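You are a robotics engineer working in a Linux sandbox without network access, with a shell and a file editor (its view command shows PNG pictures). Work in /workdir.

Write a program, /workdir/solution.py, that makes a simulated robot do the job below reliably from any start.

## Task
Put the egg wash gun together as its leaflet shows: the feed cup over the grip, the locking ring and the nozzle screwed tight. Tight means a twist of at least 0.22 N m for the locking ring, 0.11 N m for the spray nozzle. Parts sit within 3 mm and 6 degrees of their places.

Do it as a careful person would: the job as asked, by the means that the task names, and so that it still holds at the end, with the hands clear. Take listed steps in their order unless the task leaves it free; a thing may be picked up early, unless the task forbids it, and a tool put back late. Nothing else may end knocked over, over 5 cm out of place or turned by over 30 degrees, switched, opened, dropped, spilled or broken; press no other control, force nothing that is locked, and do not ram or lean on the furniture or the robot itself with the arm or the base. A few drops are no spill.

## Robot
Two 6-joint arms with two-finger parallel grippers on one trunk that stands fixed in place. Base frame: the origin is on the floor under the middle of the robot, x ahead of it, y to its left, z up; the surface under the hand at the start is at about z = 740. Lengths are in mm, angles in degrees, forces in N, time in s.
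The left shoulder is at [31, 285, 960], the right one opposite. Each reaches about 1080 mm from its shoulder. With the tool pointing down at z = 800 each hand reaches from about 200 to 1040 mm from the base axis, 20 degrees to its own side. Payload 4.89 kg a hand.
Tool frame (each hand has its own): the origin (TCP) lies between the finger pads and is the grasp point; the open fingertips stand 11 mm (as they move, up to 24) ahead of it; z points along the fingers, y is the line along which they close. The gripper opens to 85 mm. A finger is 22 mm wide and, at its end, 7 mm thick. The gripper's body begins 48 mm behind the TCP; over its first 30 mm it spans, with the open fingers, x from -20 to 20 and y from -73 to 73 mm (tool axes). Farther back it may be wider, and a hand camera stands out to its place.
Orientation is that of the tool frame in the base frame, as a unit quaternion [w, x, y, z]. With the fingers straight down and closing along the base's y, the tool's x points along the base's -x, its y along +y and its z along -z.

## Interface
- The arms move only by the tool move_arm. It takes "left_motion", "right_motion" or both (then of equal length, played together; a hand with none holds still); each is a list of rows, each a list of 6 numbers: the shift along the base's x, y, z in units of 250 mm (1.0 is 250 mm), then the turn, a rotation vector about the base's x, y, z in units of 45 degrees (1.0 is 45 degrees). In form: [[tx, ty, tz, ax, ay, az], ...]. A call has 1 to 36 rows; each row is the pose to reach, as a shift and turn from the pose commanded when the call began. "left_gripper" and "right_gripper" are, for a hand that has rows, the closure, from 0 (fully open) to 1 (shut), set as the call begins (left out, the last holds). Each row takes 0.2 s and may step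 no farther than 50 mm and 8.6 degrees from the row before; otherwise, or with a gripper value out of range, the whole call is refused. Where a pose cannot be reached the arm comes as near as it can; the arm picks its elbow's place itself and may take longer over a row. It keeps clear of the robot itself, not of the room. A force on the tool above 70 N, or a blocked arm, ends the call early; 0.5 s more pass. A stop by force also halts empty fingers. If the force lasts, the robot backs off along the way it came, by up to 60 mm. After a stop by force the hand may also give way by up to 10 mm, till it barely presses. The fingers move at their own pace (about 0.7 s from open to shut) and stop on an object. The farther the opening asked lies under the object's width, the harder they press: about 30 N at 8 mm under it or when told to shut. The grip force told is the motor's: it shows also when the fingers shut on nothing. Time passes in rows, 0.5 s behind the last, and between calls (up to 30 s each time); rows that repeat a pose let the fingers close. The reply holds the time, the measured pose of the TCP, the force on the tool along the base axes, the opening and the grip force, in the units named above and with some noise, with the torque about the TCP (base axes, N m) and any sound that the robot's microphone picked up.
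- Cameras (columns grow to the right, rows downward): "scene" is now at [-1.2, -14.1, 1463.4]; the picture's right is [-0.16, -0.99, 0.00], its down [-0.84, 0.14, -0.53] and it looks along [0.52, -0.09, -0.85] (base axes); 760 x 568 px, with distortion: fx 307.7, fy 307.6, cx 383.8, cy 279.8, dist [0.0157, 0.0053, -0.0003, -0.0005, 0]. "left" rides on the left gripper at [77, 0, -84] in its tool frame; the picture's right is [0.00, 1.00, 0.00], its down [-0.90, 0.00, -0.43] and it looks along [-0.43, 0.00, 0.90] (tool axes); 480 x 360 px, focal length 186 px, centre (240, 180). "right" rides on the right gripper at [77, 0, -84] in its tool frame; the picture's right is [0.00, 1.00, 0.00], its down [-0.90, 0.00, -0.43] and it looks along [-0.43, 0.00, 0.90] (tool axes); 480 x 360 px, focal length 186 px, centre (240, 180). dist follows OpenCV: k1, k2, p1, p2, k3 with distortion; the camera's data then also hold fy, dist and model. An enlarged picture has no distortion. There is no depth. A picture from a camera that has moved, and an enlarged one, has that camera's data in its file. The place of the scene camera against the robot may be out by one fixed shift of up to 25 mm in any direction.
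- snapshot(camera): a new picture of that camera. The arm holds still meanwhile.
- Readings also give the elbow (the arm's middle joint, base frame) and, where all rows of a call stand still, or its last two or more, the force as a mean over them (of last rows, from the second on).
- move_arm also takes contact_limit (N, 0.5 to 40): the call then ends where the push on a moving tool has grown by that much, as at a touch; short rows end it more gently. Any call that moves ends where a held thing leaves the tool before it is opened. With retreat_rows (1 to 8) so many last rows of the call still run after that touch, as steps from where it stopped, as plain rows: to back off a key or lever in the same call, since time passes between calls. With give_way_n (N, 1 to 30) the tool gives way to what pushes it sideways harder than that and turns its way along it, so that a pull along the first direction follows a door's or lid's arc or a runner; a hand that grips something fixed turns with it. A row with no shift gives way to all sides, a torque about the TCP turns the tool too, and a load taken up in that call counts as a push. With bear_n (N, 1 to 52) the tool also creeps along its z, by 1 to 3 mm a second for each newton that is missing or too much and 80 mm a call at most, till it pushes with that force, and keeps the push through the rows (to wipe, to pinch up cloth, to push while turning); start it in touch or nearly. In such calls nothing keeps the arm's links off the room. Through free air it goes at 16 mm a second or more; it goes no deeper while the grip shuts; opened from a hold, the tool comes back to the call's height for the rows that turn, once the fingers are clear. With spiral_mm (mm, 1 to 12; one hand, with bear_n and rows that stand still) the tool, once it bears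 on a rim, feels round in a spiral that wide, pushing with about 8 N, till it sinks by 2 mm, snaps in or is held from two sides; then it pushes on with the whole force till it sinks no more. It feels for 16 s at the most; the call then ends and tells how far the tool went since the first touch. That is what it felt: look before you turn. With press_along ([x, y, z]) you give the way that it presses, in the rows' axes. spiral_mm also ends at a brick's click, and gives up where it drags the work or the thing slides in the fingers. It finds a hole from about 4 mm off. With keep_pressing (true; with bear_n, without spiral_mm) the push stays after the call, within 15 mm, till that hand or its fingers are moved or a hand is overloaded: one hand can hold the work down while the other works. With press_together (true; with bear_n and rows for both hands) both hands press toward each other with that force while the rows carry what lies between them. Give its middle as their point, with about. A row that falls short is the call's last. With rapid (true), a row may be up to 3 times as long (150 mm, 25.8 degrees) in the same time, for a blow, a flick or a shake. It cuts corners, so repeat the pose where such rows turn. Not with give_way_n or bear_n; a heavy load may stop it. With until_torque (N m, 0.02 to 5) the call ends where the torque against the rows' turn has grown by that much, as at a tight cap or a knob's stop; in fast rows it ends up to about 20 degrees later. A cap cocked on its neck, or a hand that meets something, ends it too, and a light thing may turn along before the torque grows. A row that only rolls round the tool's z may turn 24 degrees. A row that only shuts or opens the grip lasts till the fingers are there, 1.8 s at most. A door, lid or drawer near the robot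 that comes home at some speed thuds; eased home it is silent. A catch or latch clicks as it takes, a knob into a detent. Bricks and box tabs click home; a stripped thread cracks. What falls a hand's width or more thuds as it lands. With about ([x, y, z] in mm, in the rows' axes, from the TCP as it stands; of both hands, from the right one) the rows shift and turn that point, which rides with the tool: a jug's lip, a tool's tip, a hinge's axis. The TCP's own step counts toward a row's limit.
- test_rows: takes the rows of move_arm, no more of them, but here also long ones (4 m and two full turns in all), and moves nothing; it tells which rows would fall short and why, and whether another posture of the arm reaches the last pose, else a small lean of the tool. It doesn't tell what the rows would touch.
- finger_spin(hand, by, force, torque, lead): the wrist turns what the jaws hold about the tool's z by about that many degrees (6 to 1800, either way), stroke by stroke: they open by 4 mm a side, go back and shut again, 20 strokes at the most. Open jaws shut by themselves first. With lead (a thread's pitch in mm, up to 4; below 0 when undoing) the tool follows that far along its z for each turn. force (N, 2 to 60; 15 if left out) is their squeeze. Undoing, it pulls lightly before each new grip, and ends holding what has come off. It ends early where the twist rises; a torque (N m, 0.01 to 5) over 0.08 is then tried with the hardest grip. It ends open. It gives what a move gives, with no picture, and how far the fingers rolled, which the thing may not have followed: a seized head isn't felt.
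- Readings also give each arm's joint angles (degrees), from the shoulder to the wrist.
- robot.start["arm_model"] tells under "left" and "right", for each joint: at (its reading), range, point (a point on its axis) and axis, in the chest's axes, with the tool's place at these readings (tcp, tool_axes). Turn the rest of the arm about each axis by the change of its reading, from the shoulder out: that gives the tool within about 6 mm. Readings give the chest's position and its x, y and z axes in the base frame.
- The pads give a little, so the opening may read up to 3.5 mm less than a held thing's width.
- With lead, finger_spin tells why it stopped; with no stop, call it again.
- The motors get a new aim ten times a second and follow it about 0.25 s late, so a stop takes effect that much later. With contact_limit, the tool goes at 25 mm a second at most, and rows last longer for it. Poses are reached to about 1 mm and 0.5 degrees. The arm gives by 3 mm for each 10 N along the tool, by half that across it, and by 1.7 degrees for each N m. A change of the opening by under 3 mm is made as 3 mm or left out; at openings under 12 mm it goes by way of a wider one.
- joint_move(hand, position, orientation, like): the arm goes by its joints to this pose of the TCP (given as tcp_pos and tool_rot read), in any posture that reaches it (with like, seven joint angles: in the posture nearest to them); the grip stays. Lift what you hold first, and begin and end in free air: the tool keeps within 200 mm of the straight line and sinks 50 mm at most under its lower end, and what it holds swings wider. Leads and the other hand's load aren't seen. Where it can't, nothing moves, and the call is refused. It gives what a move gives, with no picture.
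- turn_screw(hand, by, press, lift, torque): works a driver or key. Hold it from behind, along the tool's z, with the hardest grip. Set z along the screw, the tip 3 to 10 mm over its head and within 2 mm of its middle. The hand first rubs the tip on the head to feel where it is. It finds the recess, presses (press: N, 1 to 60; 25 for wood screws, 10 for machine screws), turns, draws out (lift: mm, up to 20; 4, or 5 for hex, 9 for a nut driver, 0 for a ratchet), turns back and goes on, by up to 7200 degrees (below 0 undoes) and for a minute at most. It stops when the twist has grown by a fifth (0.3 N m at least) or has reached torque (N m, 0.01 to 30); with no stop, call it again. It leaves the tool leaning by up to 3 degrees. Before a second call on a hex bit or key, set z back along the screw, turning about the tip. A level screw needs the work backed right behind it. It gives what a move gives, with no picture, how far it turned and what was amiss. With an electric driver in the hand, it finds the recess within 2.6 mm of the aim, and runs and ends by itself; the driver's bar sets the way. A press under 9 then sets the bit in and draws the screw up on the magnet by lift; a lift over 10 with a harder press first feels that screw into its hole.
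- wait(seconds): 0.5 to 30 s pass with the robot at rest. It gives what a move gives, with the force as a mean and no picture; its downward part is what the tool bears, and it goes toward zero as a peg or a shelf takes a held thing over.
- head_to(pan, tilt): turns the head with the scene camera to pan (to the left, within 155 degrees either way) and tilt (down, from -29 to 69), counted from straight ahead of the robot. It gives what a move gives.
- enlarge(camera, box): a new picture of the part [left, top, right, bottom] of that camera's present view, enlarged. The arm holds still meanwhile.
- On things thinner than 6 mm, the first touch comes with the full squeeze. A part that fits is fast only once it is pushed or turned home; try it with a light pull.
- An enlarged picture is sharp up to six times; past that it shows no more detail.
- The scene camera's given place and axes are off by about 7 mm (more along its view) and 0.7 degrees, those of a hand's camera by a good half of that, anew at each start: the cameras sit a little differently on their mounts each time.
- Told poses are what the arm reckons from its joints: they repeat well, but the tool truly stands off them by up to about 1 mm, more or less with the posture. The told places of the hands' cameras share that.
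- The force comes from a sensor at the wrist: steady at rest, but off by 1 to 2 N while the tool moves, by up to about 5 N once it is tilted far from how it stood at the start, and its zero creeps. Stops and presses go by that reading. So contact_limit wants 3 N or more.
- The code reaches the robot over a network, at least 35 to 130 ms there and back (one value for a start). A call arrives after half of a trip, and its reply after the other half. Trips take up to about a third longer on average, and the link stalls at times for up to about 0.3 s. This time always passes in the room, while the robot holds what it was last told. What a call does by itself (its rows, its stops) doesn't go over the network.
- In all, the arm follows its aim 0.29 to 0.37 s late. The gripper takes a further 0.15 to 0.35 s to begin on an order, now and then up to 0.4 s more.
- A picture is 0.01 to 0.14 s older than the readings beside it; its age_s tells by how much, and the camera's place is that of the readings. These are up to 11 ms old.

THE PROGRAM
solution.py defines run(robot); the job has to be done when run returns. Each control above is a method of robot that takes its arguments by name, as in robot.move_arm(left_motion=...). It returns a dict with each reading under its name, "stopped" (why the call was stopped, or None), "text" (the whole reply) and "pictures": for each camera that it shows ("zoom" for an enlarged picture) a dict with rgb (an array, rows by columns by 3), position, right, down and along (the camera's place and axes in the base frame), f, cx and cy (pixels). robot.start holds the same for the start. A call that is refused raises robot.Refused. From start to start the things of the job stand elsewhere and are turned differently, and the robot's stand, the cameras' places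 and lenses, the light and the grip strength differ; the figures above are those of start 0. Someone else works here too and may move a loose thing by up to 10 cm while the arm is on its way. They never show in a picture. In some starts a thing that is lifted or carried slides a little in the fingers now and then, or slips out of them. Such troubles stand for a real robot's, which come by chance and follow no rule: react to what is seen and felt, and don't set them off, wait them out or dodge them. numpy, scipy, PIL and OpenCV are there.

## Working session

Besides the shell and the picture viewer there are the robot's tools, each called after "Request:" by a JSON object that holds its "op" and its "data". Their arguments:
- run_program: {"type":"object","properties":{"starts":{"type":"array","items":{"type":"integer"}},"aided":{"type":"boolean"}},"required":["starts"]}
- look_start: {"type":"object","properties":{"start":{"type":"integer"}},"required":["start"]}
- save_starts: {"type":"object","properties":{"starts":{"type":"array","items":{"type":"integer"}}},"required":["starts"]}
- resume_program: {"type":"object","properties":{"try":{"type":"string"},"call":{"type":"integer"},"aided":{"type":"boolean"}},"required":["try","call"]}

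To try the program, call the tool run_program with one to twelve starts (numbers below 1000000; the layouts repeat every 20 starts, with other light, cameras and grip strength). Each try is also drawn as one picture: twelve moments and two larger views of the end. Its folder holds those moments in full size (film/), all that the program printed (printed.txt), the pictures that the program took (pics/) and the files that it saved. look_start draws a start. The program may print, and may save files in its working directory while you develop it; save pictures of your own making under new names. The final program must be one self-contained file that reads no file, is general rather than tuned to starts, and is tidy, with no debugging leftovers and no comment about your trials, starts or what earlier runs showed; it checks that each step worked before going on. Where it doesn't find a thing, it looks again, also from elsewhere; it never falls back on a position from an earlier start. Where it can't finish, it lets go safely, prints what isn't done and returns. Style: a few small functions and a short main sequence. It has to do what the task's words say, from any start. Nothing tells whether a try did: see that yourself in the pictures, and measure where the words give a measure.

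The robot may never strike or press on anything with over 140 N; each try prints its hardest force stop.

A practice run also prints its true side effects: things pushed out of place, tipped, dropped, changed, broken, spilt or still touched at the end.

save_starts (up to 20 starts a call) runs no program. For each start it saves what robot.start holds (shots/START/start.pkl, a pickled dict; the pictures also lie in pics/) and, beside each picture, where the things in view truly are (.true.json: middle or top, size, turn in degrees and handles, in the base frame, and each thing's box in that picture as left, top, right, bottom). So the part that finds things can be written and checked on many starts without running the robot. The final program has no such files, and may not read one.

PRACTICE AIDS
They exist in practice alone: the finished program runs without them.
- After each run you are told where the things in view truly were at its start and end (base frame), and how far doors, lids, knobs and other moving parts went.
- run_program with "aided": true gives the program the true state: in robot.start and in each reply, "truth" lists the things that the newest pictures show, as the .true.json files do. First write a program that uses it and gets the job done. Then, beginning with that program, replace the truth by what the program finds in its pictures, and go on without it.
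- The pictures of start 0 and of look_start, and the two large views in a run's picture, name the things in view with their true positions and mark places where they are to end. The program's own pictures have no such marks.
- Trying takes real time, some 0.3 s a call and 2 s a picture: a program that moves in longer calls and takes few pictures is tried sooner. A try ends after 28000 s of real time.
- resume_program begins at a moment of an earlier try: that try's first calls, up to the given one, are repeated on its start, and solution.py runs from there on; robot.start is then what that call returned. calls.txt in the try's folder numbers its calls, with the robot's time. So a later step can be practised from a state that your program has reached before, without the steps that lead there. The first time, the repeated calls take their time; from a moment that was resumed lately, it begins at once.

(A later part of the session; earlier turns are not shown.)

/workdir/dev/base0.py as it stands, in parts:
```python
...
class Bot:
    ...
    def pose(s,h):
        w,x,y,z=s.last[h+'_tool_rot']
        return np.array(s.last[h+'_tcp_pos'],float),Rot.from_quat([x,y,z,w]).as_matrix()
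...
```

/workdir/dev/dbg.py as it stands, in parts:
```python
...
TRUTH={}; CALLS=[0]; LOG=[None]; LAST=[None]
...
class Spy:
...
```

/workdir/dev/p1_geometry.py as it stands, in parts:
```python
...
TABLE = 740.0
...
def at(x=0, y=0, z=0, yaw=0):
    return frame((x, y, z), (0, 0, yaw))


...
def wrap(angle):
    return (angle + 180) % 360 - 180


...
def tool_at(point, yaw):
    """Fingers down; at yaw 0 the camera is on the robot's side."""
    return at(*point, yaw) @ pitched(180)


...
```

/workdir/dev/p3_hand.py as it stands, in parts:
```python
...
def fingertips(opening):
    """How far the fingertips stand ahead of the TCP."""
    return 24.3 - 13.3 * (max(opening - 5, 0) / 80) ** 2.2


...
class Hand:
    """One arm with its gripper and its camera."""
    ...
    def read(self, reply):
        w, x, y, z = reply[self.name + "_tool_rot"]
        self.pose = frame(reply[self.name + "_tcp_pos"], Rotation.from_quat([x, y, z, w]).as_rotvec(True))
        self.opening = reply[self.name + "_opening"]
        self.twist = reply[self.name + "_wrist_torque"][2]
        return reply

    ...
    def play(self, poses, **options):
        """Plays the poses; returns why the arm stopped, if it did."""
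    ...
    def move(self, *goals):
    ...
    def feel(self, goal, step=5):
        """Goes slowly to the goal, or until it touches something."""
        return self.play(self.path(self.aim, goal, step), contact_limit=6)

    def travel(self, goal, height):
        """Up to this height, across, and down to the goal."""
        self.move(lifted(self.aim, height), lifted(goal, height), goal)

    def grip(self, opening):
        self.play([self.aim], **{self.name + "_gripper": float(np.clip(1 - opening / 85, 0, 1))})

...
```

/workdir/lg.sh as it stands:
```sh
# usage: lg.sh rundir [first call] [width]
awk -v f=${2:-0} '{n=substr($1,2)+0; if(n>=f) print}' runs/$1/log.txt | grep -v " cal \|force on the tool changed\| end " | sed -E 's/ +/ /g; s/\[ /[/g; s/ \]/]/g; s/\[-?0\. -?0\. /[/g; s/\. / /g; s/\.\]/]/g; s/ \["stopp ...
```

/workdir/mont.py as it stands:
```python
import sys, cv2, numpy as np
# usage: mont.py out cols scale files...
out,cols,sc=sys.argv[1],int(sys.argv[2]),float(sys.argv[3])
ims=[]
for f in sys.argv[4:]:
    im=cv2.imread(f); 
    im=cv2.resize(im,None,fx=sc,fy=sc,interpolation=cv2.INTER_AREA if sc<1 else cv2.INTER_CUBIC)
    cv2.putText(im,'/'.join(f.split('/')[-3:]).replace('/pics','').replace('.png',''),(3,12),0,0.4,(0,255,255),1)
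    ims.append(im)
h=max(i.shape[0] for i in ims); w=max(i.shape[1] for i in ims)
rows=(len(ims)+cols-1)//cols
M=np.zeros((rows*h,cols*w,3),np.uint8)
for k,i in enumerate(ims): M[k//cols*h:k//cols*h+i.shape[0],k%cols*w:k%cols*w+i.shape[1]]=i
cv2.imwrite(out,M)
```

```bash
cd /workdir; cat > dev/y1.py <<'EOF'

def run(robot):
    robot = Spy(robot)
    h = Hand(robot, "left")
    def tr(n): 
        r=robot.snapshot(camera='left')
        t=TRUTH.get(n); return int(round(h.pose[2,3]-t['centre'][2]))
    base=h.aim
    ring=tool_at((413,108,TABLE+6+fingertips(49.8)),0)
    for name,n,b,w in (('neck','pump barrel',at(z=-19)@base,24),('ring','locking ring',ring,49.8),('hex','pump barrel',base,18)):
        out=[]
        h.grip(w+20)
        h.travel(b,900)
        for k in range(24):
            h.grip(w-9)
            s=h.play([at(z=z)@h.aim for z in (4,8,12,16,16)])
            r=LAST[0]; out.append(tr(n))
            if s or abs(out[-1]-out[0])>1: out.append((round(r['time']),s,h.opening))
            h.move(at(z=0.5)@b)
            h.grip(w+20)
            h.move(b)
        print(name,out,LAST[0]['time'])
EOF
cd dev; cat p1_geometry.py p2_vision.py p3_hand.py p4_bench.py p5_job.py dbg.py y1.py > ../solution.py
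```

```text
(no output)
```

Request:
{"op": "resume_program", "data": {"try": "019_start61", "call": 157, "aided": true}}

```text
start 61: the program crashed; ended at 365 s after 36 calls; force stops 0; side effects: gun barrel is still touched; picture: runs/025_start61/film.png
truly, at the start (base frame, mm): spray gun body middle [521.0, -51.0, 786.0], turned 10.0 degrees; gun piston middle [354.0, 16.0, 766.0], turned -113.0 degrees; piston spring middle [613.0, 77.0, 750.0], turned 24.0 degrees; pump barrel middle [564.0, 165.0, 776.0], turned 26.0 degrees; feed cup middle [429.0, -250.0, 765.0], turned 10.0 degrees; swirl valve middle [378.0, 216.0, 748.0], turned -27.0 degrees; locking ring middle [413.0, 108.0, 751.0], turned -115.0 degrees; spray nozzle middle [533.0, 104.0, 754.0], turned 22.0 degrees; cube tin middle [615.0, -510.0, 767.0], turned -90.0 degrees; cube tin middle [715.0, -510.0, 767.0], turned -90.0 degrees; leaflet middle [788.0, -9.0, 873.0], turned -86.0 degrees; cube tin middle [615.0, -602.0, 767.0], turned -90.0 degrees; cube tin middle [715.0, -602.0, 767.0], turned -90.0 degrees
truly, at the end (base frame, mm): spray gun body middle [521.0, -51.0, 786.0], turned 10.0 degrees; gun piston middle [462.0, -62.0, 832.0], turned -103.0 degrees; piston spring middle [462.0, -62.0, 821.0], turned 41.0 degrees; pump barrel middle [563.0, 165.0, 776.0], turned 26.0 degrees; feed cup middle [429.0, -250.0, 765.0], turned 10.0 degrees; swirl valve middle [378.0, 216.0, 748.0], turned -27.0 degrees; locking ring middle [413.0, 108.0, 751.0], turned -115.0 degrees; spray nozzle middle [533.0, 104.0, 754.0], turned 22.0 degrees; leaflet middle [788.0, -9.0, 873.0], turned -86.0 degrees; frozen plain dough roll middle [595.0, -725.0, 764.0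], turned -90.0 degrees; cube tin middle [615.0, -602.0, 767.0], turned -90.0 degrees
Traceback (most recent call last):
  File "solution.py", line 1045, in run
    h.move(at(z=0.5)@b)
    ~~~~~~^^^^^^^^^^^^^
  File "solution.py", line 529, in move
    raise Failed(stopped)
<run_path>.Failed: the arm fell short
```

```bash
cd /workdir; cat runs/025_start61/log.txt; ls runs/025_start61/pics | tail -8; python3 mont.py m.png 3 1 $(ls runs/025_start61/pics/*left*.png | tail -3)
```

```text
#8    off [1.19 0.  ] 4
#13    off [1.2 0. ] 3
#14    off [1.36 0.  ] 4
#16    off [1.06 0.  ] 7
#20    off [1. 0.] 4
#22    off [0.94 0.11] 7
#30    off [0.94 0.11] 4
#34    off [1. 0.] 7
#36    off [16.01  0.34] 4
212_left.json
212_left.png
219_left.json
219_left.png
225_left.json
225_left.png
232_left.json
232_left.png
```

View /workdir/m.png

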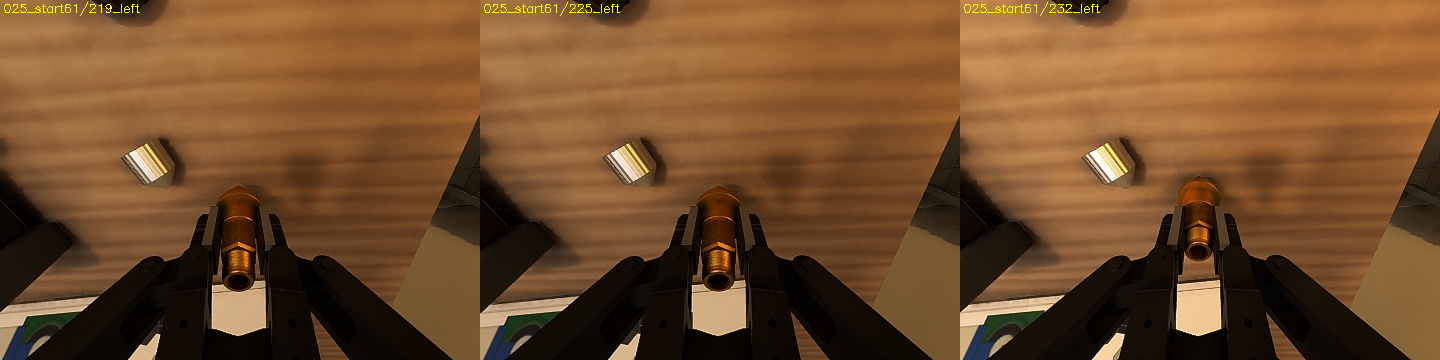

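```bash
cd /workdir; cat > dev/y1.py <<'EOF'

def run(robot):
    robot = Spy(robot)
    h = Hand(robot, "left")
    def tr(n): 
        r=robot.snapshot(camera='left')
        t=TRUTH.get(n); return int(round(h.pose[2,3]-t['centre'][2]))
    base=h.aim
    ring=tool_at((413,108,TABLE+6+fingertips(49.8)),0)
    for name,n,b,w in (('ring','locking ring',ring,49.8),):
        out=[]
        h.grip(w+20)
        h.travel(b,900)
        for k in range(24):
            h.grip(w-9)
            s=h.play([at(z=z)@h.aim for z in (4,8,12,16,16)])
            r=LAST[0]; out.append(tr(n))
            if s or (k and abs(out[-1]-out[0])>1): out.append((round(r['time']),s,h.opening))
            else: h.move(at(z=0.5)@b)
            h.grip(w+20)
            h.move(b)
        print(name,out,LAST[0]['time'])
    h.travel(base,900); h.grip(9)
    s=h.play([at(z=z)@h.aim for z in (4,8,12,16,16)])
    out=[tr('pump barrel')]
    for z in (16,60):
      for k in range(14):
        s=h.play([at(40*np.sin(a),40-40*np.cos(a),z)@base for a in np.linspace(0,4*np.pi,20)][1:] if k else [at(z=z)@base])
        out.append((tr('pump barrel'),TRUTH['pump barrel']['tilt']))
        if s: print(s); break
    print(out,LAST[0]['time'])
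EOF
cd dev; cat p1_geometry.py p2_vision.py p3_hand.py p4_bench.py p5_job.py dbg.py y1.py > ../solution.py
```

```text
(no output)
```

Request:
{"op": "resume_program", "data": {"try": "019_start61", "call": 157, "aided": true}}

```text
start 61: the program crashed; ended at 610 s after 180 calls; force stops 0; side effects: none; picture: runs/026_start61/film.png
truly, at the start (base frame, mm): spray gun body middle [521.0, -51.0, 786.0], turned 10.0 degrees; gun piston middle [354.0, 16.0, 766.0], turned -113.0 degrees; piston spring middle [613.0, 77.0, 750.0], turned 24.0 degrees; pump barrel middle [564.0, 165.0, 776.0], turned 26.0 degrees; feed cup middle [429.0, -250.0, 765.0], turned 10.0 degrees; swirl valve middle [378.0, 216.0, 748.0], turned -27.0 degrees; locking ring middle [413.0, 108.0, 751.0], turned -115.0 degrees; spray nozzle middle [533.0, 104.0, 754.0], turned 22.0 degrees; cube tin middle [615.0, -510.0, 767.0], turned -90.0 degrees; cube tin middle [715.0, -510.0, 767.0], turned -90.0 degrees; leaflet middle [788.0, -9.0, 873.0], turned -86.0 degrees; cube tin middle [615.0, -602.0, 767.0], turned -90.0 degrees; cube tin middle [715.0, -602.0, 767.0], turned -90.0 degrees
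truly, at the end (base frame, mm): spray gun body middle [521.0, -51.0, 786.0], turned 10.0 degrees; gun piston middle [462.0, -62.0, 832.0], turned -103.0 degrees; piston spring middle [462.0, -62.0, 821.0], turned 41.0 degrees; pump barrel middle [543.0, 162.0, 754.0], turned -2.0 degrees; feed cup middle [429.0, -250.0, 765.0], turned 10.0 degrees; swirl valve middle [378.0, 216.0, 748.0], turned -27.0 degrees; locking ring middle [413.0, 107.0, 751.0], turned -114.0 degrees; spray nozzle middle [533.0, 104.0, 754.0], turned 22.0 degrees; leaflet middle [788.0, -9.0, 873.0], turned -86.0 degrees; frozen plain dough roll middle [595.0, -725.0, 764.0], turned -90.0 degrees; cube tin middle [615.0, -602.0, 767.0], turned -90.0 degrees
ring [17, 16, 16, 15, (347, None, 50.1), 16, 16, 16, 16, 16, 16, 15, (409, None, 50.1), 15, (416, None, 50.1), 16, 16, 15, (441, None, 50.1), 16, 17, 16, 15, (475, None, 50.1), 16, 16, 15, (500, None, 50.1), 16, 16] 521.7
stopped in row 10 (left hand): the held thing left the tool; the commanded pose is now the measured one
Traceback (most recent call last):
  File "solution.py", line 1057, in run
    print(out,LAST[0]['time'])
              ~~~~~~~^^^^^^^^
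KeyError: 'time'
```

```bash
cd /workdir; cat > dev/y1.py <<'EOF'

def run(robot):
    robot = Spy(robot)
    h = Hand(robot, "left")
    def tr(n='pump barrel'): 
        r=robot.snapshot(camera='left')
        t=TRUTH.get(n); return int(round(h.pose[2,3]-t['centre'][2]))
    base=at(z=-2)@h.aim
    def take(w):
        h.grip(42); tr(); c=TRUTH['pump barrel']['centre']
        base[:2,3]=c[:2]
        h.move(base); h.grip(w); h.play([at(z=z)@base for z in (4,8,10)])
        return LAST[0]['left_grip_force'], h.opening, LAST[0]['left_ft_force']
    for w in (15,0,9):
        out=[take(w)]
        for k in range(20):
            s=h.play([at(4*np.sin(a),4-4*np.cos(a),10)@base for a in np.linspace(0,2*np.pi,21)][1:])
            d=tr(); out.append(d)
            if s or d>31:
                if TRUTH['pump barrel']['tilt']>10: print(out); return
                take(w)
        print(w,out)
        h.feel(base,3)
EOF
cd dev; cat p1_geometry.py p2_vision.py p3_hand.py p4_bench.py p5_job.py dbg.py y1.py > ../solution.py
```

```text
(no output)
```

Request:
{"op": "resume_program", "data": {"try": "019_start61", "call": 157, "aided": true}}

```text
start 61: the program ran to its end; ended at 645 s after 136 calls; force stops 0; side effects: gun barrel is still touched; picture: runs/027_start61/film.png
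truly, at the start (base frame, mm): spray gun body middle [521.0, -51.0, 786.0], turned 10.0 degrees; gun piston middle [354.0, 16.0, 766.0], turned -113.0 degrees; piston spring middle [613.0, 77.0, 750.0], turned 24.0 degrees; pump barrel middle [564.0, 165.0, 776.0], turned 26.0 degrees; feed cup middle [429.0, -250.0, 765.0], turned 10.0 degrees; swirl valve middle [378.0, 216.0, 748.0], turned -27.0 degrees; locking ring middle [413.0, 108.0, 751.0], turned -115.0 degrees; spray nozzle middle [533.0, 104.0, 754.0], turned 22.0 degrees; cube tin middle [615.0, -510.0, 767.0], turned -90.0 degrees; cube tin middle [715.0, -510.0, 767.0], turned -90.0 degrees; leaflet middle [788.0, -9.0, 873.0], turned -86.0 degrees; cube tin middle [615.0, -602.0, 767.0], turned -90.0 degrees; cube tin middle [715.0, -602.0, 767.0], turned -90.0 degrees
truly, at the end (base frame, mm): spray gun body middle [521.0, -51.0, 786.0], turned 10.0 degrees; gun piston middle [462.0, -62.0, 832.0], turned -103.0 degrees; piston spring middle [462.0, -62.0, 821.0], turned 41.0 degrees; pump barrel middle [564.0, 165.0, 776.0], turned 26.0 degrees; feed cup middle [429.0, -250.0, 765.0], turned 10.0 degrees; swirl valve middle [378.0, 216.0, 748.0], turned -27.0 degrees; locking ring middle [413.0, 108.0, 751.0], turned -115.0 degrees; spray nozzle middle [533.0, 104.0, 754.0], turned 22.0 degrees; leaflet middle [788.0, -9.0, 873.0], turned -86.0 degrees; frozen plain dough roll middle [595.0, -725.0, 764.0], turned -90.0 degrees; cube tin middle [615.0, -602.0, 767.0], turned -90.0 degrees
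15 [(16.8, 17.9, [0.7, -0.9, -1.4]), 27, 27, 28, 28, 27, 28, 28, 27, 28, 28, 28, 28, 28, 28, 28, 28, 28, 27, 28, 28]
0 [(42.8, 17.9, [-0.5, -0.7, -1.6]), 27, 27, 27, 27, 28, 27, 27, 28, 28, 28, 27, 27, 27, 28, 28, 27, 28, 28, 27, 28]
9 [(36.7, 17.9, [-0.2, -1.6, -1.9]), 28, 28, 28, 27, 28, 28, 27, 28, 28, 27, 28, 27, 28, 28, 28, 27, 28, 28, 28, 28]
```

```bash
cd /workdir; sh lg.sh 019_start68 190 200 | head -50; ls runs/008*; cat runs/008*/printed.txt | cut -c1-220 | tail -40
```

```text
#190 gun 0.55 [545.4 -70.9] [59.8] T:[545.1 -70.4] [59] t0
#190 sits locking ring 0.68 85.4 [545.4 -71.1 825.4] [59.8] T:[545 -71 826] [-105] t0
#194 finger_spin None ['fingers rolled: 1050.0', 'strokes: 7']
#194 spin [545.2 -71.2 848.2] [179.8 -6.3 -0.18] 73.3 -149.8
#195 finger_spin the twist at the wrist rose to the torque asked for ['fingers rolled: 28.0', 'strokes: 2', 'stopped: the twist at the wrist rose to the torque asked for']
#195 spin [545.1 -71.6 848.8] [-33.6 176.6 0] 73.7 55.8
#198 twist 0.05 143.8 [-0.7, -0.1, -0.4]
#199 twist 0.03 141.9 [-0.3, -0.6, -0.1]
#200 twist -0.16 139.7 [-1.4, -2.4, -0.1]
#201 twist -0.10 137.9 [-0.8, -4.2, -0.8]
#202 twist 0.24 135.9 [-0.1, 1.9, 0.8]
#203 twist -0.18 133.9 [-1.1, -2.4, -0.6]
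#204 twist -0.01 132.1 [-4.2, -0.2, 2.6]
#205 twist -0.15 129.8 [-1.9, -1.1, 3.7]
#206 twist 0.22 127.6 [0.5, 1.4, -0.7]
#207 twist 0.06 125.9 [-0.3, 0.6, -1.0]
#208 twist 0.10 123.7 [-0.8, -0.3, -1.0]
#209 twist 0.09 121.8 [-1.6, -0.2, -0.4]
#210 twist 0.12 119.7 [1.6, -0.4, -0.6]
#211 twist 0.02 117.8 [3.3, 0.7, -1.0]
#212 twist -0.09 115.8 [-1.7, -1.4, 0.0]
#213 twist 0.12 113.8 [-1.9, -0.2, -1.5]
#214 twist 0.00 111.9 [-0.2, 0.0, -0.1]
#215 twist 0.05 109.7 [2.1, 0.5, -0.8]
#216 twist -0.02 107.8 [-2.6, -0.8, 0.1]
#217 twist 0.05 105.8 [-3.4, 0.2, -0.6]
#218 twist 0.07 103.9 [2.5, 0.7, -1.9]
#219 twist 0.06 101.8 [-0.6, -0.1, -0.3]
#220 twist -0.01 99.8 [-2.9, -0.9, -1.0]
#221 twist 0.22 98.1 [-2.5, 0.4, -0.6]
#222 twist -0.04 95.9 [-1.9, 0.8, -0.1]
#223 twist 0.15 94.1 [1.2, 0.2, -0.5]
#224 twist 0.24 92.1 [-0.5, 1.6, 0.0]
#225 off [0.95 0.26] 4
#225 twist 0.17 89.8 [-3.4, 1.5, -0.1]
#226 twist 0.43 88.0 [-0.5, 2.9, -0.4]
#228 off [0.95 0.37] 5
#230 gun 0.26 [545.4 -70.5] [60.5] T:[545.0 -70.5] [15] t0
calls.txt
film
film.png
o001_find.png
o002_held.png
o003_lifted.png
o004_gun.png
o005_entry.png
o006_down.png
o007_after.png
o008_find.png
o009_held.png
o010_lifted.png
o011_gun.png
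o012_entry.png
o013_down.png
o014_after.png
o015_find.png
o016_held.png
o017_lifted.png
o018_gun.png
o019_entry.png
o020_down.png
o021_after.png
o022_find.png
o023_held.png
o024_lifted.png
o025_gun.png
o026_entry.png
o027_down.png
o028_after.png
o029_find.png
o030_held.png
o031_lifted.png
o032_gun.png
o033_entry.png
o034_down.png
o035_after.png
o036_find.png
o037_held.png
o038_lifted.png
o039_gun.png
o040_entry.png
o041_down.png
o042_after.png
pics
printed.txt
solution.py
   spun #120 p [475.7  33.5 108.6] err [0. 0. 0.] yaw -19.5 F [-0.7  0.  -0.1] M [-0.01, -0.1, 0.0] op 73.6 0.1
{'name': 'locking ring', 'centre': [478.0, 33.0, 830.0], 'size': [50.0, 50.0, 22.0], 'yaw': 160.0, 'tilt': 0, 'foot_top_z': [820.0, 841.0]} {'name': 'spray gun body', 'centre': [524.0, -6.0, 786.0], 'size': [196.0, 68.0,
   open #122 p [475.7  33.5 108.6] err [0. 0. 0.] yaw -19.5 F [-0.6 -0.2 -0.2] M [0.03, -0.08, 0.0] op 64.7 0.1
    {'name': 'locking ring', 'centre': [478.0, 33.0, 830.0], 'size': [50.0, 50.0, 22.0], 'yaw': 160.0, 'tilt': 0, 'foot_top_z': [820.0, 841.0]} {'name': 'spray gun body', 'centre': [524.0, -6.0, 786.0], 'size': [196.0, 6
feed cup
      #126 snapshot None ['taken']
      #130 snapshot None ['taken']
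   found 0.49 0.68 [298.28 -97.34 740.  ] [ 0.    0.   84.57] truth [297.33 -97.46 740.  ] [ 0.  0. 84.]
   at grasp #133 p [304.2 -31.7  35.3] err [-0.32 -0.06  0.22] yaw 84.3 F [-0.5 -0.5  0. ] M [0.06, -0.09, 0.01] op 69.7 0.0
   closed #134 p [304.2 -31.7  35.5] err [-0.32 -0.06  0.42] yaw 84.3 F [-0.9  0.   0.7] M [0.02, -0.08, 0.0] op 49.3 30.3
    held 0 [-0.  0.  0.] [-0. -0. -0.]
   lifted #136 p [304.5 -31.5 135.7] err [-0.02  0.14  0.62] yaw 84.3 F [-0.1 -0.5 -0.5] M [0.07, -0.02, -0.01] op 49.3 29.2
    lifted 0 [ 0. -0. -0.] [0. 0. 0.]
   gun 0.42 [476.06  32.63 740.27] [  0.     0.   -36.03] was [476.26  32.62 740.  ] [  0.     0.   -34.96]
   entry #143 p [529.9  -5.7 172.4] err [-0.01 -0.33  0.4 ] yaw -35.1 F [-0.1  0.2 -0.4] M [-0.04, -0.01, 0.02] op 49.3 30.0
    entry 0 [0. 0. 0.] [ 0. -0. -0.]
      #145 move_arm stopped in row 8 (left hand): the force on the tool changed by as much as was asked; the commanded pose now lies on the row's line, as far along as the tool got ["stopped in row 8 (left hand): the for
   down #145 p [530.5  -5.5 152.4] err [0. 0. 0.] yaw -35.3 F [ 0.4 -0.1 -0.4] M [-0.02, 0.01, 0.01] op 49.3 30.1
    part z 116.92080848002774
    down 0 [ 0. -0.  0.] [ 0.  0. -0.]
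   open #147 p [530.4  -5.5 152.5] err [-0.1  0.   0.1] yaw -35.4 F [ 0.1 -0.2 -0.2] M [0.04, 0.02, 0.01] op 60.8 0.0
    {'name': 'feed cup', 'centre': [512.0, 4.0, 874.0], 'size': [119.0, 50.0, 50.0], 'yaw': -39.0, 'tilt': 12, 'foot_top_z': [836.0, 911.0]} {'name': 'spray gun body', 'centre': [524.0, -6.0, 786.0], 'size': [196.0, 68.0
swirl valve
      #151 snapshot None ['taken']
      #155 snapshot None ['taken']
   found 0.64 0.97 [408.94 223.12 740.  ] [0. 0. 9.] truth [409. 223. 740.] [0. 0. 9.]
   at grasp #158 p [407.9 223.6  31.6] err [-1.04  0.48  0.38] yaw -0.2 F [-0.3  0.3  0.4] M [-0.04, -0.05, 0.0] op 34.7 0.0
   closed #159 p [407.9 223.6  31.6] err [-1.04  0.48  0.38] yaw -0.2 F [-0.1 -0.3  0.2] M [0.05, -0.03, -0.01] op 12.9 22.7
    held 0.85 [ 0.71 -0.2   0.72] [ 0.01 -0.65  0.  ]
   lifted #161 p [407.8 223.6 131.6] err [-1.14  0.48  0.38] yaw -0.2 F [-0.4 -0.3 -0.5] M [0.04, -0.06, 0.0] op 12.9 22.9
    lifted 0.84 [ 0.72 -0.19  0.76] [ 0.04 -0.86  0.  ]
   gun 0.34 [476.43  32.71 739.89] [  0.     0.   -34.74] was [476.06  32.63 740.  ] [  0.     0.   -34.96]
   entry #168 p [474.5  32.5 184.9] err [-0.89 -0.08  0.3 ] yaw -0.2 F [-0.4  0.  -0.1] M [0.0, -0.07, 0.01] op 12.9 22.7
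    entry 0.87 [ 0.43 -0.25  0.98] [ 0.   -0.45  0.  ]
      #170 move_arm stopped in row 4 (left hand): the force on the tool changed by as much as was asked; the commanded pose now lies on the row's line, as far along as the tool got ["stopped in row 4 (left hand): the for
   down #170 p [474.8  32.6 180.4] err [0. 0. 0.] yaw -0.2 F [-0.4 -0.2  0.6] M [0.01, -0.07, 0.01] op 12.9 23.4
    part z 148.80240033901987
    down 0.66 [0.71 0.01 0.68] [-0.04 -0.71  0.  ]
   open #172 p [474.7  32.6 180.4] err [-0.1  0.   0. ] yaw -0.2 F [-0.5  0.   0.1] M [-0.01, -0.06, 0.02] op 26.9 0.1
    {'name': 'swirl valve', 'centre': [478.0, 33.0, 893.0], 'size': [13.0, 13.0, 17.0], 'yaw': 4.0, 'tilt': 0, 'foot_top_z': [884.0, 901.0]} {'name': 'spray gun body', 'centre': [524.0, -6.0, 786.0], 'size': [196.0, 68.0
```

```bash
cd /workdir; sed -n 188,197p runs/019_start68/calls.txt; grep " end " runs/019_start68/log.txt; cat > dev/y1.py <<'EOF'

def run(robot):
    robot = Spy(robot)
    h = Hand(robot, "left")
    def tr(): 
        robot.snapshot(camera='left')
        a,g=TRUTH['locking ring'],TRUTH['spray gun body']
        return 'ring',a['yaw'],a['foot_top_z'],'gun',g['yaw'],g['centre'],'rel',wrap(a['yaw']-g['yaw'])
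    print(tr(), h.pose[:3,3], h.opening)
    for by,tq in ((1500,0.1),(300,0.1),(90,0.15),(90,0.2),(90,0.25),(90,0.3),(90,0.3),(90,0.35),(90,0.4),(90,.5)):
        r=h.read(robot.finger_spin(hand='left',by=by,force=25,torque=tq,lead=2))
        print(by,tq,r['time'],[l for l in r['text'].split('\n') if not l.startswith(('left','right','time','chest','head'))],h.pose[:3,3],tr())
EOF
cd dev; cat p1_geometry.py p2_vision.py p3_hand.py p4_bench.py p5_job.py dbg.py y1.py > ../solution.py
```

```text
188 389.2 s move_arm
189 391.6 s move_arm
190 391.7 s enlarge
191 394.1 s move_arm
192 396.5 s move_arm
193 400.6 s move_arm
194 472.4 s finger_spin
195 497.6 s finger_spin
196 500.5 s move_arm
197 503.1 s move_arm
#232 end gun T:[545.04 -70.53 740.  ] [ 0.  0. 15.] t0
#232 end piston T:[545. -70. 806.] [  0.   0. -58.] t0
#232 end spring T:[546. -71. 811.] [ 0.  0. 94.] t0
#232 end pump barrel T:[545. -70. 817.] [  0.   0. 135.] t0
#232 end locking ring T:[545. -71. 820.] [  -0.   -0. -167.] t0
#232 end feed cup T:[370.53 -86.01 740.  ] [  0.   0. -28.] t0
#232 end swirl valve T:[ 476. -186.  740.] [  -0.   -0. -169.] t0
#232 end spray nozzle T:[624.96 140.26 754.  ] [ 125.24    4.37 -125.24] t90
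```

Request:
{"op": "resume_program", "data": {"try": "019_start68", "call": 193, "aided": true}}

```text
start 68: the program ran to its end; ended at 607 s after 21 calls; force stops 0; side effects: none; picture: runs/028_start68/film.png
truly, at the start (base frame, mm): spray gun body middle [576.0, -19.0, 786.0], turned 59.0 degrees; gun piston middle [402.0, 96.0, 766.0], turned 16.0 degrees; piston spring middle [448.0, 102.0, 750.0], turned -178.0 degrees; pump barrel middle [455.0, 157.0, 776.0], turned 168.0 degrees; feed cup middle [410.0, -107.0, 765.0], turned -28.0 degrees; swirl valve middle [476.0, -186.0, 748.0], turned -169.0 degrees; locking ring middle [695.0, 248.0, 751.0], turned -74.0 degrees; spray nozzle middle [607.0, 139.0, 754.0], turned -176.0 degrees; leaflet middle [810.0, -81.0, 873.0], turned -102.0 degrees
truly, at the end (base frame, mm): spray gun body middle [580.0, -22.0, 786.0], turned 55.0 degrees; pump barrel middle [545.0, -71.0, 853.0], turned 175.0 degrees; feed cup middle [410.0, -107.0, 765.0], turned -28.0 degrees; swirl valve middle [476.0, -186.0, 748.0], turned -169.0 degrees; locking ring middle [545.0, -71.0, 830.0], turned -125.0 degrees; spray nozzle middle [607.0, 139.0, 754.0], turned -176.0 degrees; leaflet middle [810.0, -81.0, 873.0], turned -102.0 degrees
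('ring', -105.0, [826.0, 847.0], 'gun', 59.0, [576.0, -19.0, 786.0], 'rel', -164.0) [545.  -70.5 851.8] 64.0
1500 0.1 471.2 ['fingers rolled: 1050.0', 'strokes: 7'] [545.1 -71.2 848.3] ('ring', -76.0, [820.0, 841.0], 'gun', 59.0, [576.0, -20.0, 786.0], 'rel', -135.0)
300 0.1 496.5 ['fingers rolled: 28.0', 'strokes: 2', 'stopped: the twist at the wrist rose to the torque asked for'] [545.  -71.2 849.1] ('ring', -113.0, [820.0, 841.0], 'gun', 59.0, [576.0, -20.0, 786.0], 'rel', -172.0)
90 0.15 510.3 ['fingers rolled: 0.0', 'strokes: 2', 'stopped: the twist at the wrist rose to the torque asked for'] [545.1 -71.2 849.4] ('ring', -112.0, [820.0, 841.0], 'gun', 59.0, [576.0, -20.0, 786.0], 'rel', -171.0)
90 0.2 524.1 ['fingers rolled: 0.0', 'strokes: 2', 'stopped: the twist at the wrist rose to the torque asked for'] [545.2 -71.  849.7] ('ring', -112.0, [820.0, 841.0], 'gun', 59.0, [576.0, -20.0, 786.0], 'rel', -171.0)
90 0.25 538.1 ['fingers rolled: 0.0', 'strokes: 2', 'stopped: the twist at the wrist rose to the torque asked for'] [545.1 -71.1 850.1] ('ring', -112.0, [820.0, 841.0], 'gun', 59.0, [576.0, -20.0, 786.0], 'rel', -171.0)
90 0.3 551.9 ['fingers rolled: 0.0', 'strokes: 2', 'stopped: the twist at the wrist rose to the torque asked for'] [544.7 -71.5 850.5] ('ring', -115.0, [820.0, 841.0], 'gun', 59.0, [576.0, -20.0, 786.0], 'rel', -174.0)
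90 0.3 565.2 ['fingers rolled: 0.0', 'strokes: 2', 'stopped: the twist at the wrist rose to the torque asked for'] [544.7 -71.6 850.8] ('ring', -115.0, [820.0, 841.0], 'gun', 59.0, [576.0, -20.0, 786.0], 'rel', -174.0)
90 0.35 578.9 ['fingers rolled: 0.0', 'strokes: 2', 'stopped: the twist at the wrist rose to the torque asked for'] [544.7 -71.6 851. ] ('ring', -116.0, [820.0, 841.0], 'gun', 59.0, [576.0, -20.0, 786.0], 'rel', -175.0)
90 0.4 592.5 ['fingers rolled: 0.0', 'strokes: 2', 'stopped: the twist at the wrist rose to the torque asked for'] [544.3 -71.6 851.3] ('ring', -118.0, [820.0, 841.0], 'gun', 60.0, [576.0, -20.0, 786.0], 'rel', -178.0)
90 0.5 606.8 ['fingers rolled: 5.0', 'strokes: 2', 'stopped: the twist at the wrist rose to the torque asked for'] [544.2 -71.1 851.2] ('ring', -125.0, [820.0, 841.0], 'gun', 55.0, [580.0, -22.0, 786.0], 'rel', -180.0)
```

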